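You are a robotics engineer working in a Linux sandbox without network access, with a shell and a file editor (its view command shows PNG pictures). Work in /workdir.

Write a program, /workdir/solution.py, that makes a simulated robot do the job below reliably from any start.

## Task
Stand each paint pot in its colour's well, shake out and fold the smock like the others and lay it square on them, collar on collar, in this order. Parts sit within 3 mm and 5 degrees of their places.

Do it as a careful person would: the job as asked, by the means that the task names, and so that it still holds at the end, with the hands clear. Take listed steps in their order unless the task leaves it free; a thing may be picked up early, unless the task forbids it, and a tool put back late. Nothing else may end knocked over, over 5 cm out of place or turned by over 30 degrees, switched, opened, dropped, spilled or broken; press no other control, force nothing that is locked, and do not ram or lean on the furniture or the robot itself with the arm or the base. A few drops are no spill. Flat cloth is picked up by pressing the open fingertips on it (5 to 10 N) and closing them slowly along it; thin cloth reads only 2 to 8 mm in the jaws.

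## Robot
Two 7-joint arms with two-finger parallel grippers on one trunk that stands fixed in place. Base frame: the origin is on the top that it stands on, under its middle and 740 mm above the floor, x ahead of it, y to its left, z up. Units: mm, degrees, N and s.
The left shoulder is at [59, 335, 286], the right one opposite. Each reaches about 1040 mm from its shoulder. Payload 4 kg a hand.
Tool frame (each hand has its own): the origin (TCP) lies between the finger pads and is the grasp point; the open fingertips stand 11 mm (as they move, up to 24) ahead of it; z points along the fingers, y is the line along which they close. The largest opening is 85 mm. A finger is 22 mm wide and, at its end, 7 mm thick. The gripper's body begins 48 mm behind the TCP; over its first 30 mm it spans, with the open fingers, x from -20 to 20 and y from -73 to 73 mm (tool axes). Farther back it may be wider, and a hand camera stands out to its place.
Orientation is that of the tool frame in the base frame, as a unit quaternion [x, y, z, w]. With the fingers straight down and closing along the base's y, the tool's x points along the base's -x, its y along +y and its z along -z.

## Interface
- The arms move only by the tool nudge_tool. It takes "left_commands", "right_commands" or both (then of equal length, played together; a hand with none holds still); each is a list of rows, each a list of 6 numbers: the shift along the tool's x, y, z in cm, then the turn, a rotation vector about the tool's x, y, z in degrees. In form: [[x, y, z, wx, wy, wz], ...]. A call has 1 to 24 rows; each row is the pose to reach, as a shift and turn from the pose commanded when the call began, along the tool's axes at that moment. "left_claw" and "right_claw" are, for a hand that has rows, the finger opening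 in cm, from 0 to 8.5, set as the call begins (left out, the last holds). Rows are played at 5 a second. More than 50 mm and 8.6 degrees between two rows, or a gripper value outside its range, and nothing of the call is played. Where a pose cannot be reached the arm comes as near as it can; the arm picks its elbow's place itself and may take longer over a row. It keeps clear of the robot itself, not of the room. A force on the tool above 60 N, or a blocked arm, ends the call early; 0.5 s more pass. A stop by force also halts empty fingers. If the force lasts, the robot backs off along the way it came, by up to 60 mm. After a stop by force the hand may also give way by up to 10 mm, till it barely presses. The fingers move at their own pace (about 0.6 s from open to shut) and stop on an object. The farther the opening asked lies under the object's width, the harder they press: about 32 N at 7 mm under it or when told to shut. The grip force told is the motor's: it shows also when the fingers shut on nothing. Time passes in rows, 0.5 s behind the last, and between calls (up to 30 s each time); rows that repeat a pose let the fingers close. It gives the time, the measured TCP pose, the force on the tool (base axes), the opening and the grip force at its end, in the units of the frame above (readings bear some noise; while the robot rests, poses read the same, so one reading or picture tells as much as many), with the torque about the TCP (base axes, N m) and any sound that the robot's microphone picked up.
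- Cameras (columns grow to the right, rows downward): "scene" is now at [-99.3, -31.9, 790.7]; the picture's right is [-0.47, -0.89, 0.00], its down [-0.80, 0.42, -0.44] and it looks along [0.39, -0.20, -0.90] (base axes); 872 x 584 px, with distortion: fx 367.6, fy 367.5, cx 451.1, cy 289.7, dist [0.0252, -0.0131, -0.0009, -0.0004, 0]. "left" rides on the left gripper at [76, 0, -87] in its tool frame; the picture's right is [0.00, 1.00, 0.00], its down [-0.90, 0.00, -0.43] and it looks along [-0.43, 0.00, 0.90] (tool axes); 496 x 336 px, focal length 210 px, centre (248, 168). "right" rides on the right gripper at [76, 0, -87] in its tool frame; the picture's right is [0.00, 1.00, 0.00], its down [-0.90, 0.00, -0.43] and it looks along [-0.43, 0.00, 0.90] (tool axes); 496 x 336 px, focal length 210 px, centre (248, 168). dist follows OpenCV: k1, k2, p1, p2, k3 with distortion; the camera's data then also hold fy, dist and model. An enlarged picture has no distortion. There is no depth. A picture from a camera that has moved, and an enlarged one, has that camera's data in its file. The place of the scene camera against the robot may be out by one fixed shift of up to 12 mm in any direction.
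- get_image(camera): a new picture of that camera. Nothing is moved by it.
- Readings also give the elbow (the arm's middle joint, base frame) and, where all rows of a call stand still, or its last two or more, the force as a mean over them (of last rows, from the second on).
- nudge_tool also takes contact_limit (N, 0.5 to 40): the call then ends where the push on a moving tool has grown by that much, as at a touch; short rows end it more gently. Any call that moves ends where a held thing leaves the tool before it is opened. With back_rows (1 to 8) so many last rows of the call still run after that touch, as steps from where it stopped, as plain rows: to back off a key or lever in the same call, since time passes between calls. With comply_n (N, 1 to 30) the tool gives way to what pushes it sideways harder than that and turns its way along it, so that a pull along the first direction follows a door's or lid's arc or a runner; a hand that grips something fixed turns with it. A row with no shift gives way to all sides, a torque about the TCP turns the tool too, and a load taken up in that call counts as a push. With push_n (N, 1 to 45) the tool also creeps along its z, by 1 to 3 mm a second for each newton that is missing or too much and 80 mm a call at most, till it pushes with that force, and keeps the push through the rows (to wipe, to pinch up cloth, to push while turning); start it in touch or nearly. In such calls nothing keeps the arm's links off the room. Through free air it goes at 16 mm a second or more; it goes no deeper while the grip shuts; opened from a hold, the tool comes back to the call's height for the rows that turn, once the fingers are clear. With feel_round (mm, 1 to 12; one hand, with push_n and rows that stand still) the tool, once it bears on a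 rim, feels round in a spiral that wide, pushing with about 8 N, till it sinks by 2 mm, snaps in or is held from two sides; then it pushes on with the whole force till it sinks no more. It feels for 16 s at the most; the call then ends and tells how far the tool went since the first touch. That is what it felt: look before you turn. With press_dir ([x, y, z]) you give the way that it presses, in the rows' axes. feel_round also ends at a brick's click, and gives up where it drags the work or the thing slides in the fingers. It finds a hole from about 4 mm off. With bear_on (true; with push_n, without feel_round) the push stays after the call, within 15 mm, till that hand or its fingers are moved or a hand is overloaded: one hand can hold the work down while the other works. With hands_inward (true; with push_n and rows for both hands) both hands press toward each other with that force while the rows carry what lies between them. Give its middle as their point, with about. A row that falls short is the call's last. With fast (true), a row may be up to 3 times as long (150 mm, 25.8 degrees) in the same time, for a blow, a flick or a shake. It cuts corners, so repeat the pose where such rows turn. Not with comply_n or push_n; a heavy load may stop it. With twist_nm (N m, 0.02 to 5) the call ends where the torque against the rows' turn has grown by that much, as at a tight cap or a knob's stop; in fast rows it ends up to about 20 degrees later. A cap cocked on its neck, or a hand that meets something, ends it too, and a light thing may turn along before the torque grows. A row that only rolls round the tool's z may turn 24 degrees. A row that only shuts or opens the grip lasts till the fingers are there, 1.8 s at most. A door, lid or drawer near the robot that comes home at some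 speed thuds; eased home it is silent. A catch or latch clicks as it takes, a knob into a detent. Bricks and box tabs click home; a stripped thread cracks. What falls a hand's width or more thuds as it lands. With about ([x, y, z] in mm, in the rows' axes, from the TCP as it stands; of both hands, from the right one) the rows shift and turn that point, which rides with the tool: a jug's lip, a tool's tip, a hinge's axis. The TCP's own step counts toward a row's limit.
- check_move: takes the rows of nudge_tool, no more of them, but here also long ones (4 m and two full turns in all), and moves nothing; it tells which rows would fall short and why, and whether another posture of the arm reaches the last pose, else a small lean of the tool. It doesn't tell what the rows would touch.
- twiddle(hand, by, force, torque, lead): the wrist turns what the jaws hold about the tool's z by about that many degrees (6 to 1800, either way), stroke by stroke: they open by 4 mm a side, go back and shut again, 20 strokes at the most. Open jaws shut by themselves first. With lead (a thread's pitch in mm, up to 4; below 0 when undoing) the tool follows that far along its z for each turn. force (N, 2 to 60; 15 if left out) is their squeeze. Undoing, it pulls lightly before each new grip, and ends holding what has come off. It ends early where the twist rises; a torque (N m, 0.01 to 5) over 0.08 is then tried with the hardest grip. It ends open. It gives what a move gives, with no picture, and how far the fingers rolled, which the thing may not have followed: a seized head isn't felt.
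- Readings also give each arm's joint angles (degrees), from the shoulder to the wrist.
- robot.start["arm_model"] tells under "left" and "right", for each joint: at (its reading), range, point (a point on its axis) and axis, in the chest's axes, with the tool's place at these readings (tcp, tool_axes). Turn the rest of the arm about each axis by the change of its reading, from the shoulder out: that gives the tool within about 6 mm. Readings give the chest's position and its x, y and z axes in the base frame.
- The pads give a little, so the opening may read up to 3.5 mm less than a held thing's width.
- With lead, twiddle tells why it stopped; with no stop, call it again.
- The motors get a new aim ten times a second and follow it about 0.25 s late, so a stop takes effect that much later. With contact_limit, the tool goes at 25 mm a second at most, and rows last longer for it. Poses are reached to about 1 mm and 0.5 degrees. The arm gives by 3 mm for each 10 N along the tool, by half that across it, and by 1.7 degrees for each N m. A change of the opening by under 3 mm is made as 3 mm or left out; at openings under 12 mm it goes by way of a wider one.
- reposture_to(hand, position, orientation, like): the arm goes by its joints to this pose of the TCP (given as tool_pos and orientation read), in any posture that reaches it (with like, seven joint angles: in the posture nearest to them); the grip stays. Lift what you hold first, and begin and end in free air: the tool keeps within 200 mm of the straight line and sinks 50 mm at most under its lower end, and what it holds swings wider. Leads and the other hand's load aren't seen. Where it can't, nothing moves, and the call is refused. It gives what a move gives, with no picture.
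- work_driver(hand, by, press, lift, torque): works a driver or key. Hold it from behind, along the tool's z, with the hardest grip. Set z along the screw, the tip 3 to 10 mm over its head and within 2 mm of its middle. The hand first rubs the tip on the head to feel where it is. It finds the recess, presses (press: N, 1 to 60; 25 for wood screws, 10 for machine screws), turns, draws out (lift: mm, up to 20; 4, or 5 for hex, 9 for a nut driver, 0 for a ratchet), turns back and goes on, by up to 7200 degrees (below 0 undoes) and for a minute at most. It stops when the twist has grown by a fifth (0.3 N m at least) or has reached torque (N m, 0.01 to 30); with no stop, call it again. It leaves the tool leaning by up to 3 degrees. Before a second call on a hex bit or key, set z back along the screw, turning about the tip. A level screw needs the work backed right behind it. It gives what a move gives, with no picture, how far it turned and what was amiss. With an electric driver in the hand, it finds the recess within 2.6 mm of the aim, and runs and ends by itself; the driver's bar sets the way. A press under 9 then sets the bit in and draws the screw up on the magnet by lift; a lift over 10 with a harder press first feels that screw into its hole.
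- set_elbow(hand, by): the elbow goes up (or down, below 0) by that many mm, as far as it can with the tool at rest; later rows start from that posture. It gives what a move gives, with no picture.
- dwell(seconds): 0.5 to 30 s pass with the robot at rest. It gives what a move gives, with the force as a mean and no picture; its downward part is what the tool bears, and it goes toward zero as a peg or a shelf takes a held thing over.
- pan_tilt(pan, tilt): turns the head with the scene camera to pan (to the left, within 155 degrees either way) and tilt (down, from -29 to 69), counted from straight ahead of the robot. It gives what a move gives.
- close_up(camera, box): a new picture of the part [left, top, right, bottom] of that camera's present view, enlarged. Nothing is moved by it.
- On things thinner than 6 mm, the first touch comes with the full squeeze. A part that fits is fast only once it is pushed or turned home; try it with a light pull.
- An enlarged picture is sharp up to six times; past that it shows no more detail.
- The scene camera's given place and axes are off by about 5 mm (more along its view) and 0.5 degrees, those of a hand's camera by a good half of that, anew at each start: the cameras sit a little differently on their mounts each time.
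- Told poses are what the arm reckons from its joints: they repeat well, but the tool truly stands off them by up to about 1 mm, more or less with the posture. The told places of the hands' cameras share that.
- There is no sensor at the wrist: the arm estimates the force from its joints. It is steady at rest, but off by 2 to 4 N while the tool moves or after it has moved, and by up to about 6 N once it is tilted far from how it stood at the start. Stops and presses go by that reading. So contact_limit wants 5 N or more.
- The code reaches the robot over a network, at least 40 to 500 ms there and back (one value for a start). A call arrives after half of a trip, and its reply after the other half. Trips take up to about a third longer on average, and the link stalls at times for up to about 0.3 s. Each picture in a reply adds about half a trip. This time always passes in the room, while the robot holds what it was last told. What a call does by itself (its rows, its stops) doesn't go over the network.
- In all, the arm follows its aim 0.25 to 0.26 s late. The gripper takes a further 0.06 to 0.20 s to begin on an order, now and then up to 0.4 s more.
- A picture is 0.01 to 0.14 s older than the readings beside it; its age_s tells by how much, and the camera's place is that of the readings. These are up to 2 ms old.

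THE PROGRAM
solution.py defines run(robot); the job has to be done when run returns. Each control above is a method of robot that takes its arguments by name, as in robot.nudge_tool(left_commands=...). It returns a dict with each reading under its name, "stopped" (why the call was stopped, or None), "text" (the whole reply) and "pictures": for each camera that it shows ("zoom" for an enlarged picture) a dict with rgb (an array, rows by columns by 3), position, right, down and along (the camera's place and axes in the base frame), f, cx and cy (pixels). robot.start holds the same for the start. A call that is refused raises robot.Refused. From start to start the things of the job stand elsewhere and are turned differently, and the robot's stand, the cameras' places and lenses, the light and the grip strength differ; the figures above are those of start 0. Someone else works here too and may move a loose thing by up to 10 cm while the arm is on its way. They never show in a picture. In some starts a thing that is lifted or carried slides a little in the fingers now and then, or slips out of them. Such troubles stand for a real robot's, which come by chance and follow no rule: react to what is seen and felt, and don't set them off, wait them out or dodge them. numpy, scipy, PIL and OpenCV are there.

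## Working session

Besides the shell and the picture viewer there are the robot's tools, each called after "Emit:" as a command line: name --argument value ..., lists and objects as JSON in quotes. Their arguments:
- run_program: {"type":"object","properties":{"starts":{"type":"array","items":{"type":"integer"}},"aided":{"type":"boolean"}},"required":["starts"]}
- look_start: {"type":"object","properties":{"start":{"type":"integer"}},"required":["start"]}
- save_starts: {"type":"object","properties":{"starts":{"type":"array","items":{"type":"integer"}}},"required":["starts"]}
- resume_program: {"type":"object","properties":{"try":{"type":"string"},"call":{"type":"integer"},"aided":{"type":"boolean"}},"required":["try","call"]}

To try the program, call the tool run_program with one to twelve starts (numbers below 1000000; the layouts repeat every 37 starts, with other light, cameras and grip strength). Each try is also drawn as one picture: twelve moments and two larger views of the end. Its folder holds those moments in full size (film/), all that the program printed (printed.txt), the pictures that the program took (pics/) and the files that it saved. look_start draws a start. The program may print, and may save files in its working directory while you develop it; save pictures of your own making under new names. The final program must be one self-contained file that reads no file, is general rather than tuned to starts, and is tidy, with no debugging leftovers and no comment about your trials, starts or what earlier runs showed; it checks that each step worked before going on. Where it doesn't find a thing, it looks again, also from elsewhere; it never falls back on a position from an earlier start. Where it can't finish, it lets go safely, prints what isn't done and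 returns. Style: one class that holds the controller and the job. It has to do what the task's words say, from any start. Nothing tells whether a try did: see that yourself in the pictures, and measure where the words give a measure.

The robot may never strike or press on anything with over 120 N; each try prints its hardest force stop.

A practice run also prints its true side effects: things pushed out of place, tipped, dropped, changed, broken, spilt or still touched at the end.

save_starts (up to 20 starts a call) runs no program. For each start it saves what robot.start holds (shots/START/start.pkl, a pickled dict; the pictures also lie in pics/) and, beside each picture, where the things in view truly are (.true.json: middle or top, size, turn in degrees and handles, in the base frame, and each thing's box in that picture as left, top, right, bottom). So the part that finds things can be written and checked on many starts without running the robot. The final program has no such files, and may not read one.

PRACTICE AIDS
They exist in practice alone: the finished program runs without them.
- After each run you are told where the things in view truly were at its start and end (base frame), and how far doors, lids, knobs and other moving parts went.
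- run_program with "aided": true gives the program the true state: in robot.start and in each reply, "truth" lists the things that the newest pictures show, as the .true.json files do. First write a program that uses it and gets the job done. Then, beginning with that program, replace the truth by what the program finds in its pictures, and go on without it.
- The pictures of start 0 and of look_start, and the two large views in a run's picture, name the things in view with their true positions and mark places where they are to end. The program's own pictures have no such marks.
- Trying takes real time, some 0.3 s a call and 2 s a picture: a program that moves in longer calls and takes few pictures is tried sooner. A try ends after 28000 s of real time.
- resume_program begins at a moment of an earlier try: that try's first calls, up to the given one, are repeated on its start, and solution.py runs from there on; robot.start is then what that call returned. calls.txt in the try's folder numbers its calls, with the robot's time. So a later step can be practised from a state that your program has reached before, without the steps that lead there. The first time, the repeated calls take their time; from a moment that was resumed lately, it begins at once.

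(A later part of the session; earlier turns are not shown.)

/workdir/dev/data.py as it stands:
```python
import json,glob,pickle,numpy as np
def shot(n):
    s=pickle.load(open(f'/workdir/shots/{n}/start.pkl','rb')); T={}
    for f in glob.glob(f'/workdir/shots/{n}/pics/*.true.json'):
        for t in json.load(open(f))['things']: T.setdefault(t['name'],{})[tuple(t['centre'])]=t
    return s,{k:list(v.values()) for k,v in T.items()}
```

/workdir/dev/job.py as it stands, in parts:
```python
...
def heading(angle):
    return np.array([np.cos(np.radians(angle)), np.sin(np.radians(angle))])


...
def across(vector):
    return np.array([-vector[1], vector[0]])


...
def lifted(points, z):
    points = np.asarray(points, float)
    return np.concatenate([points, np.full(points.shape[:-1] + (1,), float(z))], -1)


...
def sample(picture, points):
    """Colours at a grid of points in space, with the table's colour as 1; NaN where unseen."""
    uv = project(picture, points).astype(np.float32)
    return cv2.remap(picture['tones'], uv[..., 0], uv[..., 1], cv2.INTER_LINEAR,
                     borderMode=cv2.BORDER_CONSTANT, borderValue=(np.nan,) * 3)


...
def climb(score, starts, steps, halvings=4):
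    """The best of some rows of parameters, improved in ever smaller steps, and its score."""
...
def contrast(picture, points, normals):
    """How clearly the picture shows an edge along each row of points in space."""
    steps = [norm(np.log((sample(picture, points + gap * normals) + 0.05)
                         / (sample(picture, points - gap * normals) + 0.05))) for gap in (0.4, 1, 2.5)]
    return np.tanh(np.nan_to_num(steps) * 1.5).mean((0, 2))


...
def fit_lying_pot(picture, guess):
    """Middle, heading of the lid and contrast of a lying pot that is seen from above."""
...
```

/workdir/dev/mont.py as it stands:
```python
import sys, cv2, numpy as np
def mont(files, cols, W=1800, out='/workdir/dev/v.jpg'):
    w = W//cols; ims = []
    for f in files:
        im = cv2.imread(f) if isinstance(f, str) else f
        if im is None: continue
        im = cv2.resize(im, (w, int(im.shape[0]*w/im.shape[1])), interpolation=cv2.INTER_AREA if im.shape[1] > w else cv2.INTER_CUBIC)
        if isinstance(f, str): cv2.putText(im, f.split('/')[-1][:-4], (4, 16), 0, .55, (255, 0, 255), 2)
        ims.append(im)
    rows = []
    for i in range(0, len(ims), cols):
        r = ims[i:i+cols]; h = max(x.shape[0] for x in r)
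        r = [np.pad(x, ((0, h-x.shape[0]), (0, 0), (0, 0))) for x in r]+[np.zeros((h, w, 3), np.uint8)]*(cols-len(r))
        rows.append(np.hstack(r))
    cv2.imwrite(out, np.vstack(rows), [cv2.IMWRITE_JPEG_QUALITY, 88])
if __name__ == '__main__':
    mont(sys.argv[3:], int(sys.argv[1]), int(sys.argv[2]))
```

Emit:
run_program --starts '[1,4,6,0]'

```text
start 1: the program ran to its end; ended at 223 s after 137 calls; force stops 0; side effects: none; picture: runs/023_start1/film.png
truly, at the start (base frame, mm): paint pot middle [446.0, 179.0, 23.0], turned -34.0 degrees; paint pot middle [496.0, -13.0, 32.0], turned -17.0 degrees; paint pot middle [415.0, -53.0, 32.0], turned 100.0 degrees; paint pot middle [506.0, 94.0, 32.0], turned -109.0 degrees; paint pot middle [385.0, 17.0, 32.0], turned -74.0 degrees; yellow painting smock middle [110.0, -748.0, 32.0], its own corners (two of the hem, then the upper outer ends) [[105.0, -827.0, 1.0], [105.0, -754.0, 1.0], [214.0, -711.0, 1.0], [27.0, -793.0, 1.0]], the middle of its top edge [142.0, -668.0, 5.0], 21% lying open; folded smock middle [384.0, -702.0, 40.0], turned 95.0 degrees; pots board middle [370.0, 15.0, 5.0], turned 90.0 degrees; folded smock middle [371.0, -709.0, 19.0], turned 92.0 degrees; beech pot holder middle [288.0, 15.0, 18.0], turned 90.0 degrees; smock board middle [379.0, -707.0, 5.0], turned 93.0 degrees
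truly, at the end (base frame, mm): paint pot middle [258.0, -32.0, 40.0], turned -34.0 degrees; paint pot middle [262.0, 26.0, 40.0], turned 13.0 degrees; paint pot middle [265.0, 85.0, 40.0], turned 119.0 degrees; paint pot middle [318.0, -35.0, 40.0], turned -128.0 degrees; paint pot middle [325.0, 81.0, 40.0], turned -61.0 degrees; yellow painting smock middle [110.0, -748.0, 32.0], its own corners (two of the hem, then the upper outer ends) [[105.0, -827.0, 1.0], [105.0, -754.0, 1.0], [214.0, -711.0, 1.0], [27.0, -793.0, 1.0]], the middle of its top edge [142.0, -668.0, 5.0], 21% lying open; folded smock middle [384.0, -702.0, 40.0], turned 95.0 degrees
True 511.8068697061609
pots False

start 4: the program ran to its end; ended at 307 s after 210 calls; force stops 0; side effects: none; picture: runs/023_start4/film.png
truly, at the start (base frame, mm): paint pot middle [295.0, 199.0, 23.0], turned 40.0 degrees; paint pot middle [510.0, 48.0, 18.0], turned -89.0 degrees; paint pot middle [451.0, -128.0, 32.0], turned 164.0 degrees; paint pot middle [350.0, -114.0, 32.0], turned -61.0 degrees; paint pot middle [513.0, -5.0, 18.0], turned 80.0 degrees; yellow painting smock middle [32.0, -803.0, 32.0], its own corners (two of the hem, then the upper outer ends) [[11.0, -880.0, 1.0], [26.0, -808.0, 1.0], [141.0, -788.0, 1.0], [-58.0, -831.0, 1.0]], the middle of its top edge [79.0, -731.0, 5.0], 20% lying open; folded smock middle [329.0, -824.0, 40.0], turned 91.0 degrees; folded smock middle [319.0, -828.0, 19.0], turned 88.0 degrees; smock board middle [324.0, -829.0, 5.0], turned 90.0 degrees; pots board middle [320.0, -35.0, 5.0], turned 90.0 degrees; beech pot holder middle [238.0, -35.0, 18.0], turned 90.0 degrees
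truly, at the end (base frame, mm): paint pot middle [206.0, -89.0, 40.0], turned 9.0 degrees; paint pot middle [206.0, -31.0, 40.0], turned -21.0 degrees; paint pot middle [204.0, 26.0, 40.0], turned -166.0 degrees; paint pot middle [268.0, -88.0, 40.0], turned -45.0 degrees; paint pot middle [266.0, 28.0, 40.0], turned 54.0 degrees; yellow painting smock middle [32.0, -803.0, 32.0], its own corners (two of the hem, then the upper outer ends) [[11.0, -880.0, 1.0], [26.0, -808.0, 1.0], [141.0, -788.0, 1.0], [-58.0, -831.0, 1.0]], the middle of its top edge [79.0, -731.0, 5.0], 20% lying open
True 516.4
pots False

start 6: the program ran to its end; ended at 749 s after 398 calls; force stops 0; side effects: none; picture: runs/023_start6/film.png
truly, at the start (base frame, mm): paint pot middle [180.0, 313.0, 23.0], turned -180.0 degrees; paint pot middle [396.0, 139.0, 32.0], turned 2.0 degrees; paint pot middle [353.0, 199.0, 32.0], turned 94.0 degrees; paint pot middle [299.0, 267.0, 32.0], turned 93.0 degrees; paint pot middle [265.0, 187.0, 32.0], turned 29.0 degrees; yellow painting smock middle [607.0, -610.0, 32.0], its own corners (two of the hem, then the upper outer ends) [[649.0, -677.0, 2.0], [607.0, -618.0, 1.0], [670.0, -519.0, 1.0], [566.0, -695.0, 1.0]], the middle of its top edge [586.0, -526.0, 5.0], 20% lying open; folded smock middle [751.0, -326.0, 40.0], turned 123.0 degrees; pots board middle [251.0, 130.0, 5.0], turned 135.0 degrees; folded smock middle [742.0, -332.0, 19.0], turned 121.0 degrees; smock board middle [749.0, -333.0, 5.0], turned 122.0 degrees; beech pot holder middle [193.0, 72.0, 18.0], turned 135.0 degrees
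truly, at the end (base frame, mm): paint pot middle [180.0, 313.0, 23.0], turned -180.0 degrees; paint pot middle [396.0, 139.0, 32.0], turned 2.0 degrees; paint pot middle [353.0, 199.0, 32.0], turned 94.0 degrees; paint pot middle [299.0, 267.0, 32.0], turned 93.0 degrees; paint pot middle [265.0, 187.0, 32.0], turned 29.0 degrees; yellow painting smock middle [607.0, -610.0, 32.0], its own corners (two of the hem, then the upper outer ends) [[649.0, -677.0, 2.0], [607.0, -618.0, 1.0], [670.0, -519.0, 1.0], [566.0, -695.0, 1.0]], the middle of its top edge [586.0, -526.0, 5.0], 20% lying open; folded smock middle [751.0, -326.0, 40.0], turned 123.0 degrees; folded smock middle [742.0, -332.0, 19.0], turned 121.0 degrees; smock board middle [749.0, -333.0, 5.0], turned 122.0 degrees
True 298.85292745713934
pots False

start 0: the program ran to its end; ended at 341 s after 188 calls; force stops 0; side effects: none; picture: runs/023_start0/film.png
truly, at the start (base frame, mm): paint pot middle [324.0, 339.0, 23.0], turned -69.0 degrees; paint pot middle [376.0, 106.0, 32.0], turned -87.0 degrees; paint pot middle [315.0, 97.0, 32.0], turned 100.0 degrees; paint pot middle [397.0, 306.0, 19.0], turned 169.0 degrees; paint pot middle [324.0, 198.0, 32.0], turned -162.0 degrees; yellow painting smock middle [-31.0, -627.0, 32.0], its own corners (two of the hem, then the upper outer ends) [[4.0, -698.0, 1.0], [-32.0, -635.0, 1.0], [41.0, -543.0, 1.0], [-80.0, -708.0, 1.0]], the middle of its top edge [-43.0, -541.0, 5.0], 21% lying open; pots board middle [270.0, 165.0, 5.0], turned 90.0 degrees; beech pot holder middle [188.0, 165.0, 18.0], turned 90.0 degrees
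truly, at the end (base frame, mm): paint pot middle [147.0, 105.0, 40.0], turned -68.0 degrees; paint pot middle [156.0, 162.0, 40.0], turned -75.0 degrees; paint pot middle [167.0, 220.0, 40.0], turned 106.0 degrees; paint pot middle [206.0, 95.0, 40.0], turned -19.0 degrees; paint pot middle [226.0, 209.0, 40.0], turned -159.0 degrees; yellow painting smock middle [-31.0, -627.0, 32.0], its own corners (two of the hem, then the upper outer ends) [[4.0, -698.0, 1.0], [-32.0, -635.0, 1.0], [41.0, -543.0, 1.0], [-80.0, -708.0, 1.0]], the middle of its top edge [-43.0, -541.0, 5.0], 21% lying open; folded smock middle [287.0, -570.0, 40.0], turned 96.0 degrees
True 508.0
pots False
```

```bash
cd /workdir; for s in 1 4 6 0; do echo == $s; grep -E "NOTE (pot|seat|route|calib)|SHORT|REFUSED" runs/023_start$s/log.txt | cut -c1-200; done
```

```text
== 1
NOTE calibrate right 14 [ -0.3  -0.2   0.4  -0.2   0.1   0.  257.9 -40.9 319.4  73.7 258.5  73.4 258.9  16.2 318.9 -41.3] 8.39418394823894 [ 7.1 -2.6  0. ]
NOTE pot orange [385.7  18.1  50.2] 0.79 [388.3  20.4  14.1 104.8] 0.33
NOTE route orange 0.15433092799606338 right [array([385.7,  18.1,  32.2,  45. ,   0. ,   0. ]), array([319.4,  73.7,  39. ,  60. ,   0. ,   0. ]), 38, True]
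   SHORT {'right': array([323.5,  79.8,  31. ,  60. ,   0. ,   0. ])}
NOTE seat orange 10.30004805006817
NOTE seated orange [-1.1 -4.7  2.2] 0.62
NOTE pot green [415.7 -51.7  50.5] 0.73 [416.7 -57.1  47.3 282.6] 0.33
NOTE route green 0.35871194312260946 right [array([415.7, -51.7,  32.5,  45. ,   0. ,   0. ]), array([258.5,  73.4,  39. ,  60. ,   0. ,   0. ]), 38, True]
   SHORT {'right': array([256.4,  81.8,  31. ,  60. ,   0. ,   0. ])}
NOTE seat green 12.200479536288405
NOTE seated green [8.8 4.9 2.8] 0.68
NOTE pot blue [496.9 -11.5  50. ] 0.87 [501.2  -9.   15.4  91.5] 0.37
NOTE route blue 0.2066170409669373 right [array([496.9, -11.5,  32. ,  30. ,   0. ,   0. ]), array([258.9,  16.2,  39. ,  60. ,   0. ,   0. ]), 38, True]
   SHORT {'right': array([262.5,  27.1,  31. ,  60. ,   0. ,   0. ])}
NOTE seat blue 2.1002399438531256
NOTE seated blue [ 0.4 -0.2  1.8] 0.77
NOTE pot red [446.3 180.3  41. ] 0.9 [451.8 184.   37.   34.3] 0.34
NOTE route red 0.3848121057215072 right [array([446.3, 180.3,  27. ,  60. ,   0. ,   0. ]), array([257.9, -40.9,  39. ,  60. ,   0. ,   0. ]), 38, True]
   SHORT {'right': array([258.4, -30.3,  31. ,  60. ,   0. ,   0. ])}
NOTE seat red 5.300096100040136
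NOTE seated red [-1.1 -1.9 -3. ] 0.66
NOTE pot black [506.8  95.6  50.2] 0.94 [509.3  98.   12.8 100.9] 0.39
NOTE route black 0.6501066822499543 right [array([506.8,  95.6,  32.2,  45. ,   0. ,   0. ]), array([318.9, -41.3,  39. ,  30. ,   0. ,   0. ]), 38, True]
NOTE pot black [431.6  43.7  50.5] 0.95 [435.4  46.2  22.9  10.3] 0.37
NOTE route black 0.608575911989819 right [array([431.6,  43.7,  32.5,  45. ,   0. ,   0. ]), array([318.9, -41.3,  39. ,  30. ,   0. ,   0. ]), 38, True]
   SHORT {'right': array([319.1, -34.3,  31. ,  30. ,   0. ,   0. ])}
NOTE seat black 1.4000959272871256
NOTE seated black [-2.3 -0.4 -4.2] 0.8
== 4
NOTE calibrate right 15 [ -0.   -0.9  -0.8   0.2   0.1   0.  206.1 -93.  261.7  25.9 206.2  21.5 206.9 -36.  267.3 -93. ] 7.376609820640335 [-12.4   7.5   0. ]
NOTE pot black [ 347.9 -115.4   50.5] 0.9 [ 354.1 -114.    -0.3  285.8] 0.38
NOTE route black 0.3530848148398368 right [array([ 347.9, -115.4,   32.5,   30. ,    0. ,    0. ]), array([267.3, -93. ,  39. ,  45. ,   0. ,   0. ]), 38, True]
   SHORT {'right': array([267.2, -95.1,  31. ,  45. ,   0. ,   0. ])}
NOTE seat black 1.9000959244115592
NOTE seated black [-1.2 -0.2 -4.2] 0.78
NOTE pot red [293.3 197.4  39.8] 0.9 [291.5 203.7  37.  106.1] 0.38
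NOTE route red 0.6511895731034258 right [array([293.3, 197.4,  27. ,  60. ,   0. ,   0. ]), array([206.1, -93. ,  39. ,  45. ,   0. ,   0. ]), 38, True]
   SHORT {'right': array([ 227. , -155.7,   97.8,  108.4,   -1.6,    4.7])}
NOTE seat red 32.50004794088888
NOTE seated red [  6.5   3.  -11.2] 0.65
NOTE pot red [240.5  42.7  67.5] 0.82 [234.2  41.4  22.  112.5] 0.42
NOTE route red 0.5851991775089421 right [array([240.5,  42.7,  49.5,  60. ,   0. ,   0. ]), array([206.1, -93. ,  39. ,  45. ,   0. ,   0. ]), 38, True]
   SHORT {'right': array([240.5,  42.7, 105. ,  60. ,   0. ,   0. ])}
   SHORT {'right': array([240.5,  42.7,  49.5,  60. ,   0. ,   0. ])}
NOTE pot red [233.4  44.1  67.8] 0.83 [227.2  42.3  19.  118.5] 0.42
NOTE route red 0.6177031626151441 right [array([233.4,  44.1,  49.8,  60. ,   0. ,   0. ]), array([206.1, -93. ,  39. ,  45. ,   0. ,   0. ]), 38, True]
   SHORT {'right': array([206. , -94.7,  31. ,  45. ,   0. ,   0. ])}
NOTE seat red 1.300240070820891
NOTE seated red [-1.4 -0.6 -3.2] 0.7
NOTE pot green [ 448.4 -129.5   50.8] 0.7 [ 448.6 -116.5   42.8  269.2] 0.36
NOTE route green 0.3370270062633447 right [array([ 448.4, -129.5,   32.8,   30. ,    0. ,    0. ]), array([206.2,  21.5,  39. ,  60. ,   0. ,   0. ]), 38, True]
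   SHORT {'right': array([200.1,  26.5,  31. ,  60. ,   0. ,   0. ])}
NOTE seat green 14.400047966854906
NOTE seated green [ 3.3 -1.4  5.8] 0.64
NOTE pot orange [510.1  -1.3  65. ] 0.58 [510.7  -6.2  14.9   1.3] 0.81
NOTE route orange 43.853226467083296 right [array([510.7,  -6.2,  11.8,  91.3,  -0. ,   0. ]), array([333.4, 210.3,  11.8, 423.2,   0. ,   0. ]), 45, False]
   SHORT {'right': array([333.4, 210.3,   3.8, 423.2,   0. ,   0. ])}
NOTE pot orange [334.3 213.8  63.2] 0.52 [331.7 209.6  16.7 333.2] 0.82
NOTE route orange 14.086331529234727 right [array([336.3, 207.3,  12. , 333.2, -31.2,  15.8]), array([373.3, 218.8,  27.6,  60. ,  27.5,  47.6]), 38, False]
   SHORT {'right': array([373.3, 218.8,  19.6,  60. ,  27.5,  47.6])}
NOTE pot orange [368.2 212.6  40. ] 0.87 [369.4 219.1  37.2  80.2] 0.37
NOTE route orange 0.5303502261017287 right [array([368.2, 212.6,  27. ,  60. ,   0. ,   0. ]), array([261.7,  25.9,  39. ,  45. ,   0. ,   0. ]), 38, True]
   SHORT {'right': array([267.8,  30.9,  31. ,  45. ,   0. ,   0. ])}
NOTE seat orange 14.60004801435629
NOTE seated orange [-5.2 -4.9 -1.8] 0.6
NOTE pot blue [506.8  50.9  64.5] 0.5 [507.9  46.9  14.5   0.2] 0.76
NOTE route blue 43.66959959940232 right [array([507.9,  46.9,  11.8,  90.2,  -0. ,   0. ]), array([334.6, 211.3,  11.8, 423.1,   0. ,   0. ]), 45, False]
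   SHORT {'right': array([334.6, 211.3,   3.8, 423.1,   0. ,   0. ])}
NOTE pot blue [340.7 206.5  28.8] 0.53 [333.2 210.3  15.2 332.4] 0.77
NOTE route blue 14.104061412774257 right [array([337.8, 207.9,  12. , 332.4, -31. ,  16.2]), array([374.5, 219.8,  27.6,  60. ,  27.5,  47.6]), 38, False]
   SHORT {'right': array([374.5, 219.8,  19.6,  60. ,  27.5,  47.6])}
NOTE pot blue [369.7 212.3  41. ] 0.81 [372.  216.5  13.6 281.8] 0.32
NOTE route blue 0.126013397168677 right [array([369.7, 212.3,  27. ,  60. ,   0. ,   0. ]), array([206.9, -36. ,  39. ,  60. ,   0. ,   0. ]), 38, True]
   SHORT {'right': array([204.5, -33.5,  31. ,  60. ,   0. ,   0. ])}
NOTE seat blue 4.800239769341886
NOTE seated blue [-0.4  0.6  1.5] 0.77
== 6
== 0
NOTE calibrate right 15 [  0.9  -0.   -0.4  -0.    0.2   0.  156.1 106.6 217.3 224.  156.3 224.  156.1 165.3 217.  106.5] 0.3276692073141554 [-9.8  7.3  0. ]
NOTE pot orange [322.8 198.1  56.8] 0.8 [328.6 200.8   6.6 300.2] 0.36
NOTE route orange 0.14620767903187754 right [array([322.8, 198.1,  38.8,  60. ,   0. ,   0. ]), array([217.3, 224. ,  39. ,  75. ,   0. ,   0. ]), 38, True]
   SHORT {'right': array([216.8, 223.2,  31. ,  75. ,   0. ,   0. ])}
NOTE seat orange 16.900480300668228
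NOTE seated orange [0.2 2.5 9. ] 0.64
NOTE pot green [313.9  97.2  57. ] 0.77 [315.4  92.2   7.2 216.4] 0.34
NOTE route green 0.19540077425734428 right [array([313.9,  97.2,  39. ,  60. ,   0. ,   0. ]), array([156.3, 224. ,  39. ,  75. ,   0. ,   0. ]), 38, True]
NOTE pot green [320.6 175.2  57. ] 0.75 [313.9 175.8   7.2 254.4] 0.32
NOTE route green 0.26187297634193385 right [array([320.6, 175.2,  39. ,  60. ,   0. ,   0. ]), array([156.3, 224. ,  39. ,  75. ,   0. ,   0. ]), 38, True]
   SHORT {'right': array([156.9, 223.8,  31. ,  75. ,   0. ,   0. ])}
NOTE seat green 7.600095954325724
NOTE seated green [-3.1 -4.7  3.8] 0.64
NOTE pot blue [374.6 106.3  56.2] 0.9 [380.9 107.8   6.1 282.8] 0.38
NOTE route blue 0.32708807719509325 right [array([374.6, 106.3,  38.2,  60. ,   0. ,   0. ]), array([156.1, 165.3,  39. ,  75. ,   0. ,   0. ]), 38, True]
   SHORT {'right': array([150.7, 163.2,  31. ,  75. ,   0. ,   0. ])}
NOTE seat blue 7.40047994720581
NOTE seated blue [-2.6  3.8 -3.5] 0.49
NOTE pot red [323.  339.7  47.5] 0.88 [318.5 342.2   7.6  78.6] 0.35
NOTE route red 3.6648267788953266 right [array([323.5, 341.7,  29.7,  75. ,   2.6,   9.7]), array([156.6, 108.6,  39.2,  75. ,   2.6,   9.7]), 38, True]
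   SHORT {'right': array([141.4, 103.5,  31.2,  75. ,   2.6,   9.7])}
NOTE seat red 14.079272428359033
NOTE seated red [4.4 1.8 4. ] 0.63
NOTE pot black [395.8 312.3  38.8] 0.48 [396.3 306.4  20.5  83.6] 0.88
NOTE calibrate left 13 [ -0.5   0.5  -3.9  -0.    0.3   0.  145.5 103.3 230.9 211.5 167.6 220.  156.5 161.8 205.3  93.7] 2.9805941005658005 [-9.8  7.3  0. ]
NOTE pot black [400.1 314.4  40.2] 0.48 [398.7 307.   16.2  83.6] 0.83
NOTE route black 14.579595576674784 left [array([399.3, 312. ,  12. ,  83.6,  -3.9, -34.8]), array([ 328.1, -128.9,   27.6,  315. ,   38.9,  -38.9]), 38, False]
   SHORT {'left': array([ 328.1, -128.9,   19.6,  315. ,   38.9,  -38.9])}
NOTE pot black [ 324.  -124.8   45. ] 0.92 [ 323.5 -119.1   29.1  273.9] 0.4
NOTE route black 0.055947137988619035 left [array([ 324. , -124.8,   27. ,  300. ,    0. ,   -0. ]), array([205.3,  93.7,  39. , 300. ,   0. ,  -0. ]), 38, True]
   SHORT {'left': array([206.3,  94.3,  31. , 300. ,   0. ,   0. ])}
NOTE seat black 5.2001920076803145
NOTE seated black [-0.3  0.8  3. ] 0.73
```

```bash
cd /workdir; grep -E "NOTE ring" runs/023_start1/log.txt | head -20; sed -n '/route orange/,/seated orange/p' runs/023_start1/log.txt | cut -c1-200; echo; sed -n '/route red/,/seated red/p' runs/023_start4/log.txt | head -24 | cut -c1-200; grep -E "NOTE|SHORT" runs/023_start6/log.txt | head -20; head -30 runs/023_start6/log.txt | cut -c1-200; ls runs/023_start1/pics | head -50 | tr '\n' ' '
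```

```text
NOTE ring red [257.2 -40.6  27. ] 0.49 0.85
NOTE ring orange [318.1  73.9  27. ] 0.42 0.96
NOTE ring green [257.6  74.1  27. ] 0.54 0.81
NOTE ring blue [259.   16.5  27. ] 0.63 0.85
NOTE ring black [318.3 -40.8  27. ] 0.6 0.85
NOTE ring red [258.9 -41.1  27. ] 0.52 0.87
NOTE ring orange [319.6  73.3  27. ] 0.44 0.94
NOTE ring green [259.5  73.4  27. ] 0.55 0.77
NOTE ring blue [259.4  16.2  27. ] 0.66 0.84
NOTE ring black [320.1 -41.6  27. ] 0.63 0.39
NOTE ring red [258.3 -40.1  27. ] 0.49 0.83
NOTE ring orange [324.1  79.4  27. ] 0.43 0.9
NOTE ring green [258.9  74.1  27. ] 0.55 0.83
NOTE ring blue [258.8  16.8  27. ] 0.63 0.83
NOTE ring black [319.4 -40.6  27. ] 0.61 0.89
NOTE ring orange [323.5  79.8  27. ] 0.46 0.85
NOTE ring green [256.4  81.8  27. ] 0.53 0.81
NOTE ring blue [262.5  27.1  27. ] 0.63 0.83
NOTE ring red [258.4 -30.3  27. ] 0.5 0.91
NOTE ring black [319.1 -34.3  27. ] 0.59 0.88
NOTE route orange 0.15433092799606338 right [array([385.7,  18.1,  32.2,  45. ,   0. ,   0. ]), array([319.4,  73.7,  39. ,  60. ,   0. ,   0. ]), 38, True]
[17] nudge_tool  real=0.9/24 t=35.5  right_claw=5.0
      R n=4 [386.   18.3  77.3  45.3   0.2  -0.2] w=50.4 F=[-1.3, 1.0, 0.2] q=[40, 37, -10, 97, 8, 47, -9]
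[18] nudge_tool  real=0.8/25 t=37.2  
      R n=5 [385.2  17.4  31.   44.7   0.1  -0.2] w=49.9 F=[-0.8, 1.7, 0.9] q=[41, 41, -9, 99, 9, 41, -10]
[19] nudge_tool  real=0.8/26 t=38.7  right_claw=2.9
      R n=2 [385.3  17.4  31.2  44.7   0.1  -0.2] w=37.2 F=[-0.9, 1.6, 1.0] q=[41, 41, -9, 99, 9, 41, -10]
[20] nudge_tool  real=1.4/28 t=40.0  
      R n=3 [385.6  18.3 105.8  45.2  -0.2   0.2] w=37.2 F=[-0.9, 2.1, -1.2] q=[40, 34, -11, 95, 7, 51, -8]
[21] nudge_tool  real=1.2/29 t=41.8  
      R n=5 [286.7  17.2  97.8  60.1   2.7   4.2] w=37.2 F=[-0.4, 1.5, -0.5] q=[46, 26, -15, 113, 11, 37, -8]
[22] get_image right real=0.5/29
[23] close_up right real=0.5/30
NOTE ring orange [323.5  79.8  27. ] 0.46 0.85
[24] nudge_tool  real=1.1/31 t=44.0  
      R n=4 [323.3  80.2  71.1  60.   -0.4   0. ] w=37.2 F=[-1.3, 1.2, -0.4] q=[48, 39, -14, 95, 11, 48, -7]
[25] nudge_tool  real=1.9/33 t=46.1 stopped in row 7 (right hand): the force on the tool changed by as much as was asked; the commanded pose now lies on the row's line, as far along as the tool got co
      R n=9 [323.6  79.   49.3  59.9  -0.1   0.1] w=37.2 F=[-0.7, 1.3, 0.9] q=[48, 41, -13, 96, 12, 45, -8]
   SHORT {'right': array([323.5,  79.8,  31. ,  60. ,   0. ,   0. ])}
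NOTE seat orange 10.30004805006817
[26] nudge_tool  real=9.0/42 t=55.5 stopped in row 3 (right hand): it sank and bears again, or is held from two sides; the commanded pose is now the measured one push_n=8 feel_round=5 press_dir=[0.0, 
      R n=3 [321.8  74.   39.   59.9   0.    0. ] w=37.2 F=[-0.6, 1.8, 1.4] q=[48, 41, -13, 98, 13, 43, -8]
[27] nudge_tool  real=1.6/43 t=56.8  right_claw=4.6
      R n=2 [321.8  74.   38.9  59.9   0.1   0.1] w=46.0 F=[-0.4, 2.1, 0.3] q=[48, 41, -13, 98, 13, 42, -8]
[28] nudge_tool  real=0.8/44 t=58.1  
      R n=3 [321.8  73.8 105.7  59.9   0.1   0.2] w=46.0 F=[0.2, 1.4, -0.5] q=[47, 35, -15, 94, 11, 52, -6]
[29] nudge_tool  real=0.6/45 t=59.0  
      R n=1 [308.9  52.9 113.6  59.9   0.1   0.2] w=46.0 F=[-1.0, 2.0, -0.1] q=[46, 32, -15, 99, 10, 51, -6]
[30] get_image right real=0.5/45
[31] close_up right real=0.4/46
NOTE seated orange [-1.1 -4.7  2.2] 0.62

NOTE route red 0.6511895731034258 right [array([293.3, 197.4,  27. ,  60. ,   0. ,   0. ]), array([206.1, -93. ,  39. ,  45. ,   0. ,   0. ]), 38, True]
[39] nudge_tool  real=1.0/46 t=54.1  right_claw=5.0
      R n=4 [293.1 197.9  71.3  60.3   0.1  -0.2] w=50.0 F=[-0.9, -0.3, -1.0] q=[54, 50, -23, 74, 20, 61, -20]
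[40] nudge_tool  real=0.8/47 t=55.7  
      R n=5 [293.7 196.7  27.2  59.7  -0.2   0.1] w=50.0 F=[-1.4, 1.1, 1.5] q=[54, 54, -24, 76, 23, 55, -22]
[41] nudge_tool  real=0.7/48 t=56.9  right_claw=2.9
      R n=2 [293.  197.3  27.9  59.7  -0.2   0. ] w=38.0 F=[-1.3, 1.1, 1.2] q=[54, 54, -24, 76, 23, 55, -22]
[42] nudge_tool  real=1.5/49 t=58.2  
      R n=4 [293.5 197.  104.1  60.2  -0.3   0.2] w=38.0 F=[-0.6, -0.1, -0.3] q=[53, 48, -25, 72, 20, 64, -20]
[43] nudge_tool  real=1.3/51 t=60.1 stopped in row 7 (right hand): the held thing left the tool; the commanded pose is now the measured one 
      R n=11 [252.4 -18.7 130.2  89.6  -0.4   3.2] w=28.4 F=[-1.5, -0.4, -0.9] q=[26, 23, -40, 116, 18, 44, 14]
   SHORT {'right': array([ 227. , -155.7,   97.8,  108.4,   -1.6,    4.7])}
[44] get_image right real=0.5/51
[45] close_up right real=0.4/51
NOTE ring red [207.1 -91.9  27. ] 0.42 0.06
[46] nudge_tool  real=1.0/52 t=62.3  
      R n=7 [206.2 -92.9  71.5  45.1   0.1   0. ] w=28.4 F=[-0.2, 0.1, -0.4] q=[39, 21, -24, 134, 17, 28, -32]
NOTE seat red 32.50004794088888
[47] nudge_tool  real=1.0/53 t=63.4  right_claw=4.6
      R n=2 [206.2 -92.9  71.1  45.    0.1   0. ] w=46.4 F=[0.0, -0.1, -0.1] q=[39, 21, -24, 134, 17, 28, -32]
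[48] nudge_tool  real=0.7/54 t=64.6  
      R n=3 [206.2 -92.8 111.5  45.    0.1   0. ] w=46.4 F=[-0.7, -0.1, 0.2] q=[34, 15, -28, 130, 11, 37, -26]
[49] nudge_tool  real=0.4/55 t=65.3  
      R n=1 [ 184.3 -115.9  113.8   45.     0.2    0.2] w=46.4 F=[-0.6, -1.6, -1.0] q=[34, 10, -29, 135, 9, 36, -25]
NOTE ring red [211.4  10.8  27. ] 0.6 0.86
NOTE ring orange [171.9 137.   27. ] 0.49 0.98
NOTE ring green [170.1  52.4  27. ] 0.72 0.0
NOTE ring blue [170.1  52.4  27. ] 0.72 0.84
NOTE ring black [254.5  53.6  27. ] 0.74 0.86
NOTE ring red [215.8  10.1  27. ] 0.64 0.89
NOTE ring orange [176.2 136.2  27. ] 0.5 1.0
NOTE ring green [174.4  51.9  27. ] 0.74 0.0
NOTE ring blue [174.4  51.9  27. ] 0.74 0.82
NOTE ring black [259.  53.  27.] 0.8 0.85
NOTE ring red [213.7  11.9  27. ] 0.6 0.85
NOTE ring orange [174.2 138.2  27. ] 0.5 0.97
NOTE ring green [172.2  53.6  27. ] 0.72 0.0
NOTE ring blue [172.2  53.6  27. ] 0.72 0.82
NOTE ring black [257.   54.9  27. ] 0.77 0.86
NOTE ring red [215.8   9.8  27. ] 0.64 0.89
NOTE ring orange [176.1 135.9  27. ] 0.51 0.99
NOTE ring green [174.3  51.4  27. ] 0.74 0.0
NOTE ring blue [174.3  51.4  27. ] 0.74 0.82
NOTE ring black [258.9  52.7  27. ] 0.8 0.87
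[1] get_image scene real=1.4/1
[2] reposture_to  real=4.2/6 t=9.5  hand=left
      L n=0 [397.4 579.2 329.9  36.6   0.1  -0.2] w=85.2 F=[-2.1, 3.8, -0.1] q=[-37, 15, -1, 81, 0, 85, 0]
[3] reposture_to  real=4.5/10 t=17.9  hand=right
      R n=0 [ 474.7 -263.3  329.7    9.3    0.1    0.1] w=85.2 F=[0.3, -0.8, 0.2] q=[7, 15, -2, 81, 0, 84, 0]
[4] get_image scene real=1.6/12
[5] nudge_tool  real=2.7/15 t=24.0  right_claw=8.5
      R n=18 [240.9  28.6 173.3 144.6  -4.1   2.6] w=85.2 F=[0.5, -1.1, -0.1] q=[33, 24, -35, 104, 10, 56, 73]
[6] get_image right real=1.0/16
[7] close_up right real=0.5/17
NOTE ring red [211.4  10.8  27. ] 0.6 0.86
NOTE ring orange [171.9 137.   27. ] 0.49 0.98
NOTE ring green [170.1  52.4  27. ] 0.72 0.0
NOTE ring blue [170.1  52.4  27. ] 0.72 0.84
NOTE ring black [254.5  53.6  27. ] 0.74 0.86
[8] nudge_tool  real=2.6/19 t=30.3  right_claw=8.5
      R n=20 [153.9  60.2 172.5  -4.9   4.9  -0.2] w=85.2 F=[0.2, -0.1, -1.3] q=[79, 19, -2, 105, 7, 55, -89]
[9] get_image right real=1.2/20
[10] close_up right real=0.6/21
NOTE ring red [215.8  10.1  27. ] 0.64 0.89
NOTE ring orange [176.2 136.2  27. ] 0.5 1.0
NOTE ring green [174.4  51.9  27. ] 0.74 0.0
NOTE ring blue [174.4  51.9  27. ] 0.74 0.82
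NOTE ring black [259.  53.  27.] 0.8 0.85
[11] nudge_tool  real=1.6/23 t=34.4  right_claw=8.5
      R n=10 [185.3  12.4 173.1  70.2   1.8   4.6] w=85.2 F=[0.3, -1.3, -0.7] q=[55, 13, -17, 115, 5, 48, -5]
[12] get_image right real=0.5/23
[13] close_up right real=0.6/24
NOTE ring red [213.7  11.9  27. ] 0.6 0.85
NOTE ring orange [174.2 138.2  27. ] 0.5 0.97
000_left.json 000_left.png 000_right.json 000_right.png 000_scene.json 000_scene.png 001_scene.json 001_scene.png 006_scene.json 006_scene.png 009_right.json 009_right.png 010_zoom.json 010_zoom.png 013_right.json 013_right.png 014_zoom.json 014_zoom.png 016_right.json 016_right.png 017_zoom.json 017_zoom.png 020_right.json 020_right.png 021_zoom.json 021_zoom.png 028_right.json 028_right.png 029_zoom.json 029_zoom.png 038_right.json 038_right.png 039_zoom.json 039_zoom.png 042_scene.json 042_scene.png 044_left.json 044_left.png 048_right.json 048_right.png 052_right.json 052_right.png 053_zoom.json 053_zoom.png 060_right.json 060_right.png 061_zoom.json 061_zoom.png 070_right.json 070_right.png 
```

```bash
cd /workdir; python dev/mont.py 3 1800 runs/023_start1/pics/{017,029,021}_zoom.png runs/023_start1/pics/028_right.png  runs/023_start1/pics/0{39,53}_zoom.png; cat runs/023_start1/pics/029_zoom.json; sed -n 1,14p runs/023_start1/calls.txt | cut -c1-150
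```

```text
{"position": [320.3, 76.1, 214.3], "right": [0.8652, -0.5014, 0.0042], "down": [-0.4708, -0.8094, 0.3508], "along": [-0.1725, -0.3055, -0.9364], "f": 405.9, "cx": 256.7, "cy": 324.4, "age_s": 0.046}1 0.2 s get_image
2 8.4 s reposture_to
3 16.5 s reposture_to
4 16.7 s get_image
5 21.9 s nudge_tool
6 22.1 s get_image
7 22.4 s close_up
8 27.4 s nudge_tool
9 27.6 s get_image
10 27.9 s close_up
11 30.9 s nudge_tool
12 31.0 s get_image
13 31.3 s close_up
14 33.1 s nudge_tool
```

View /workdir/dev/v.jpg

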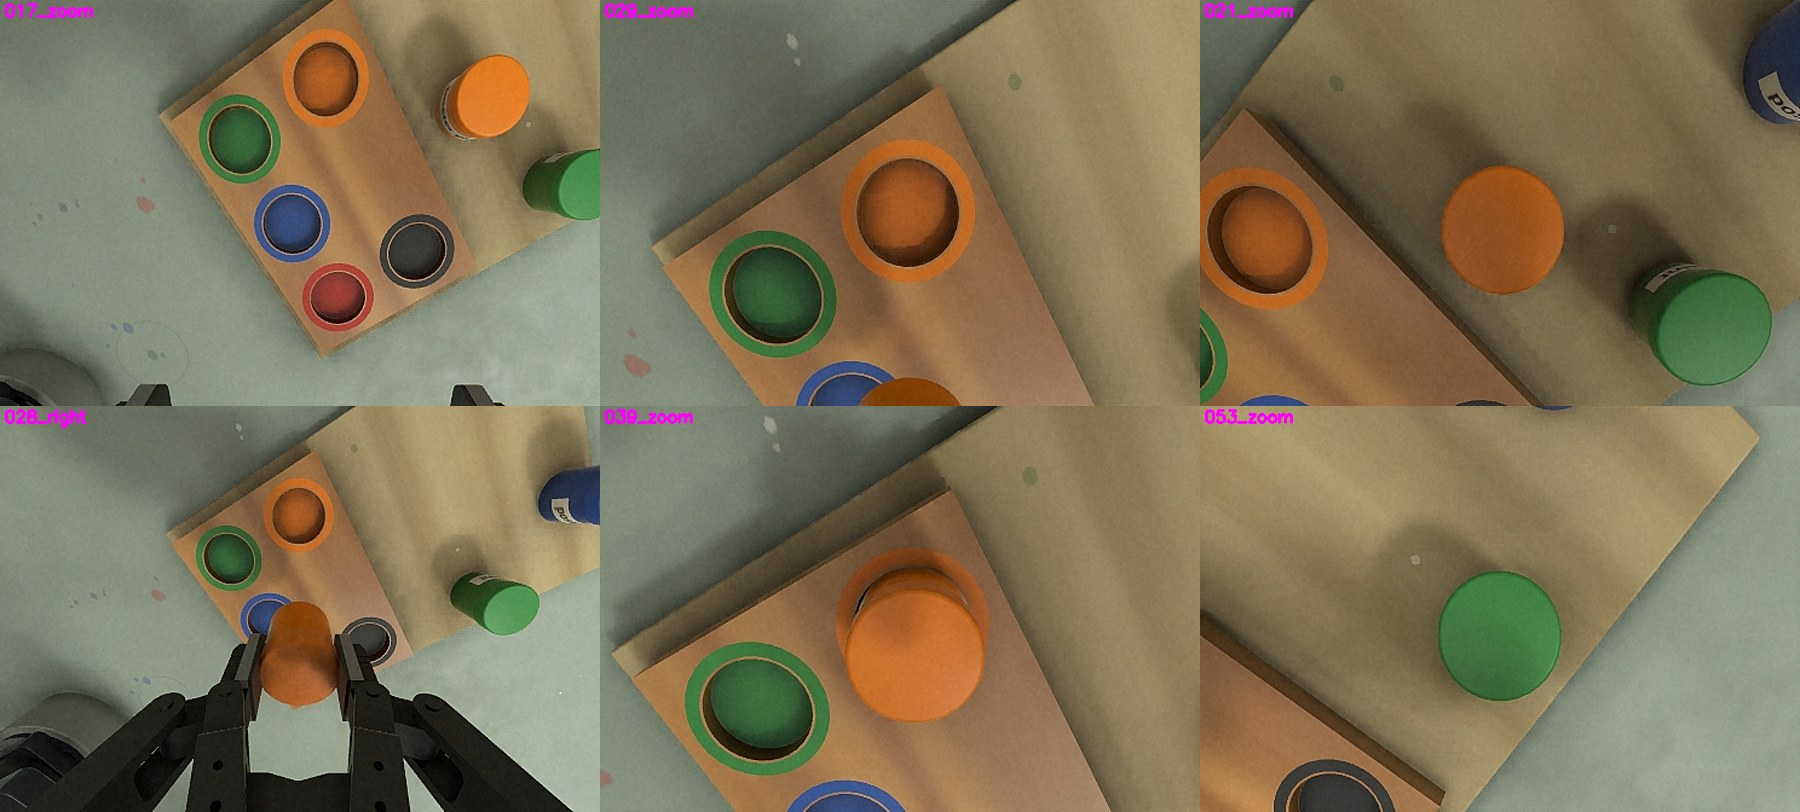

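```bash
cd /workdir; cat >> dev/data.py <<'E'

import cv2
def pic(path):
    p=json.load(open(path+'.json')); p={k:(np.array(v) if isinstance(v,list) else v) for k,v in p.items()}
    p['rgb']=cv2.imread(path+'.png')[...,::-1].copy(); return p
E
cat > dev/t.py <<'E'
import sys,time,glob,pickle; sys.path.insert(0,'/workdir/dev')
from job import *; from data import *
from mont import mont
np.set_printoptions(precision=2,suppress=True,linewidth=200)
m=pickle.load(open(glob.glob('/workdir/runs/023_start1/memo*')[0],'rb'))
p=pic('/workdir/runs/023_start1/pics/029_zoom'); p['tones']=cv2.GaussianBlur(p['rgb'].astype(np.float32),(0,0),0.7)/m['table_colour']['right']
n=lifted(heading(np.arange(0,360,7.5)).T,0)
for r in np.arange(17,27,.25):
    b=climb(lambda c: contrast(p,c[:,None]+r*n,n),[[319.4,73.7,27]],[.3,.3,0]); print(r,b[0],round(b[1],2))
c=np.array([319.3,73.6,27]); print(np.array([[r,*sample(p,(c+r*n)[None])[0].mean(0)] for r in np.arange(17,27,.4)]))
E
python dev/t.py
```

```text
17.0 [319.34  73.57  27.  ] 0.66
17.25 [319.59  73.53  27.  ] 0.69
17.5 [318.69  74.69  27.  ] 0.75
17.75 [319.02  74.77  27.  ] 0.84
18.0 [319.01  74.79  27.  ] 0.91
18.25 [319.06  74.6   27.  ] 0.92
18.5 [319.04  74.54  27.  ] 0.89
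18.75 [319.4   74.47  27.  ] 0.8
19.0 [318.95  73.81  27.  ] 0.76
19.25 [319.23  75.41  27.  ] 0.75
19.5 [318.78  74.94  27.  ] 0.69
19.75 [319.06  74.6   27.  ] 0.67
20.0 [319.08  74.58  27.  ] 0.61
20.25 [319.1   74.43  27.  ] 0.54
20.5 [319.14  74.49  27.  ] 0.44
20.75 [320.99  71.88  27.  ] 0.54
21.0 [320.98  71.73  27.  ] 0.55
21.25 [320.75  71.58  27.  ] 0.54
21.5 [322.42  74.77  27.  ] 0.55
21.75 [322.23  73.18  27.  ] 0.51
22.0 [322.81  75.61  27.  ] 0.5
22.25 [321.31  73.06  27.  ] 0.46
22.5 [320.98  72.41  27.  ] 0.44
22.75 [318.69  74.19  27.  ] 0.39
23.0 [319.4  74.9  27. ] 0.46
23.25 [319.14  74.79  27.  ] 0.53
23.5 [319.1   74.67  27.  ] 0.58
23.75 [319.1   74.64  27.  ] 0.61
24.0 [319.04  74.62  27.  ] 0.61
24.25 [319.02  74.56  27.  ] 0.59
24.5 [319.01  74.52  27.  ] 0.55
24.75 [318.91  74.43  27.  ] 0.49
25.0 [318.67  73.79  27.  ] 0.44
25.25 [318.74  73.51  27.  ] 0.4
25.5 [318.87  73.18  27.  ] 0.36
25.75 [320.54  73.33  27.  ] 0.33
26.0 [321.16  73.14  27.  ] 0.32
26.25 [321.24  72.84  27.  ] 0.31
26.5 [322.19  74.45  27.  ] 0.31
26.75 [321.99  72.88  27.  ] 0.3
[[17.    0.59  0.31  0.15]
 [17.4   0.67  0.38  0.21]
 [17.8   0.77  0.45  0.28]
 [18.2   0.86  0.51  0.31]
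 [18.6   0.96  0.56  0.32]
 [19.    1.06  0.61  0.33]
 [19.4   1.15  0.66  0.35]
 [19.8   1.21  0.67  0.33]
 [20.2   1.24  0.67  0.3 ]
 [20.6   1.27  0.66  0.28]
 [21.    1.27  0.66  0.26]
 [21.4   1.28  0.66  0.26]
 [21.8   1.28  0.66  0.26]
 [22.2   1.28  0.66  0.27]
 [22.6   1.26  0.66  0.28]
 [23.    1.24  0.66  0.3 ]
 [23.4   1.19  0.66  0.33]
 [23.8   1.15  0.66  0.36]
 [24.2   1.1   0.66  0.39]
 [24.6   1.05  0.66  0.42]
 [25.    1.01  0.66  0.45]
 [25.4   0.98  0.66  0.47]
 [25.8   0.97  0.66  0.48]
 [26.2   0.96  0.66  0.49]
 [26.6   0.96  0.66  0.49]]
```

```bash
cd /workdir; cat > dev/t.py <<'E'
import sys,time,glob,pickle; sys.path.insert(0,'/workdir/dev')
import job
from job import *; from data import *
np.set_printoptions(precision=2,suppress=True,linewidth=200)
for f in ['022_start0/038_pot_black','022_start10/051_pot_orange','022_start11/028_pot_black','022_start4/032_pot_orange','022_start4/042_pot_blue','022_start8/043_pot_blue']:
    p=pickle.load(open('/workdir/runs/'+f+'.pkl','rb')); p['tones']=cv2.GaussianBlur(p['rgb'].astype(np.float32),(0,0),0.7)/p['table'][p['hand']]
    b=fit_lying_pot(p,p['q'])[0]; a=np.r_[heading(b[3]),0]; n=np.r_[across(a),0]; c=np.r_[b[:2],20]
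    out=[]
    for s in (np.arange(-20,-12,1.),np.arange(0,9,1.),np.arange(14,20,1.)):
        rs=np.arange(15,21,.1); w=0
        for side in (-1,1):
            sc=[contrast(p,(c+s[:,None]*a+side*r*n)[None],n)[0] for r in rs]; w+=rs[np.argmax(sc)]
        out.append(w)
    print(f,np.array(out))
E
python dev/t.py
```

```text
022_start0/038_pot_black [34.7 34.8 37.3]
022_start10/051_pot_orange [33.5 32.5 36.2]
022_start11/028_pot_black [34.3 35.8 37. ]
022_start4/032_pot_orange [33.7 35.4 36.3]
022_start4/042_pot_blue [34.4 35.7 36.7]
022_start8/043_pot_blue [34.3 35.4 37. ]
```

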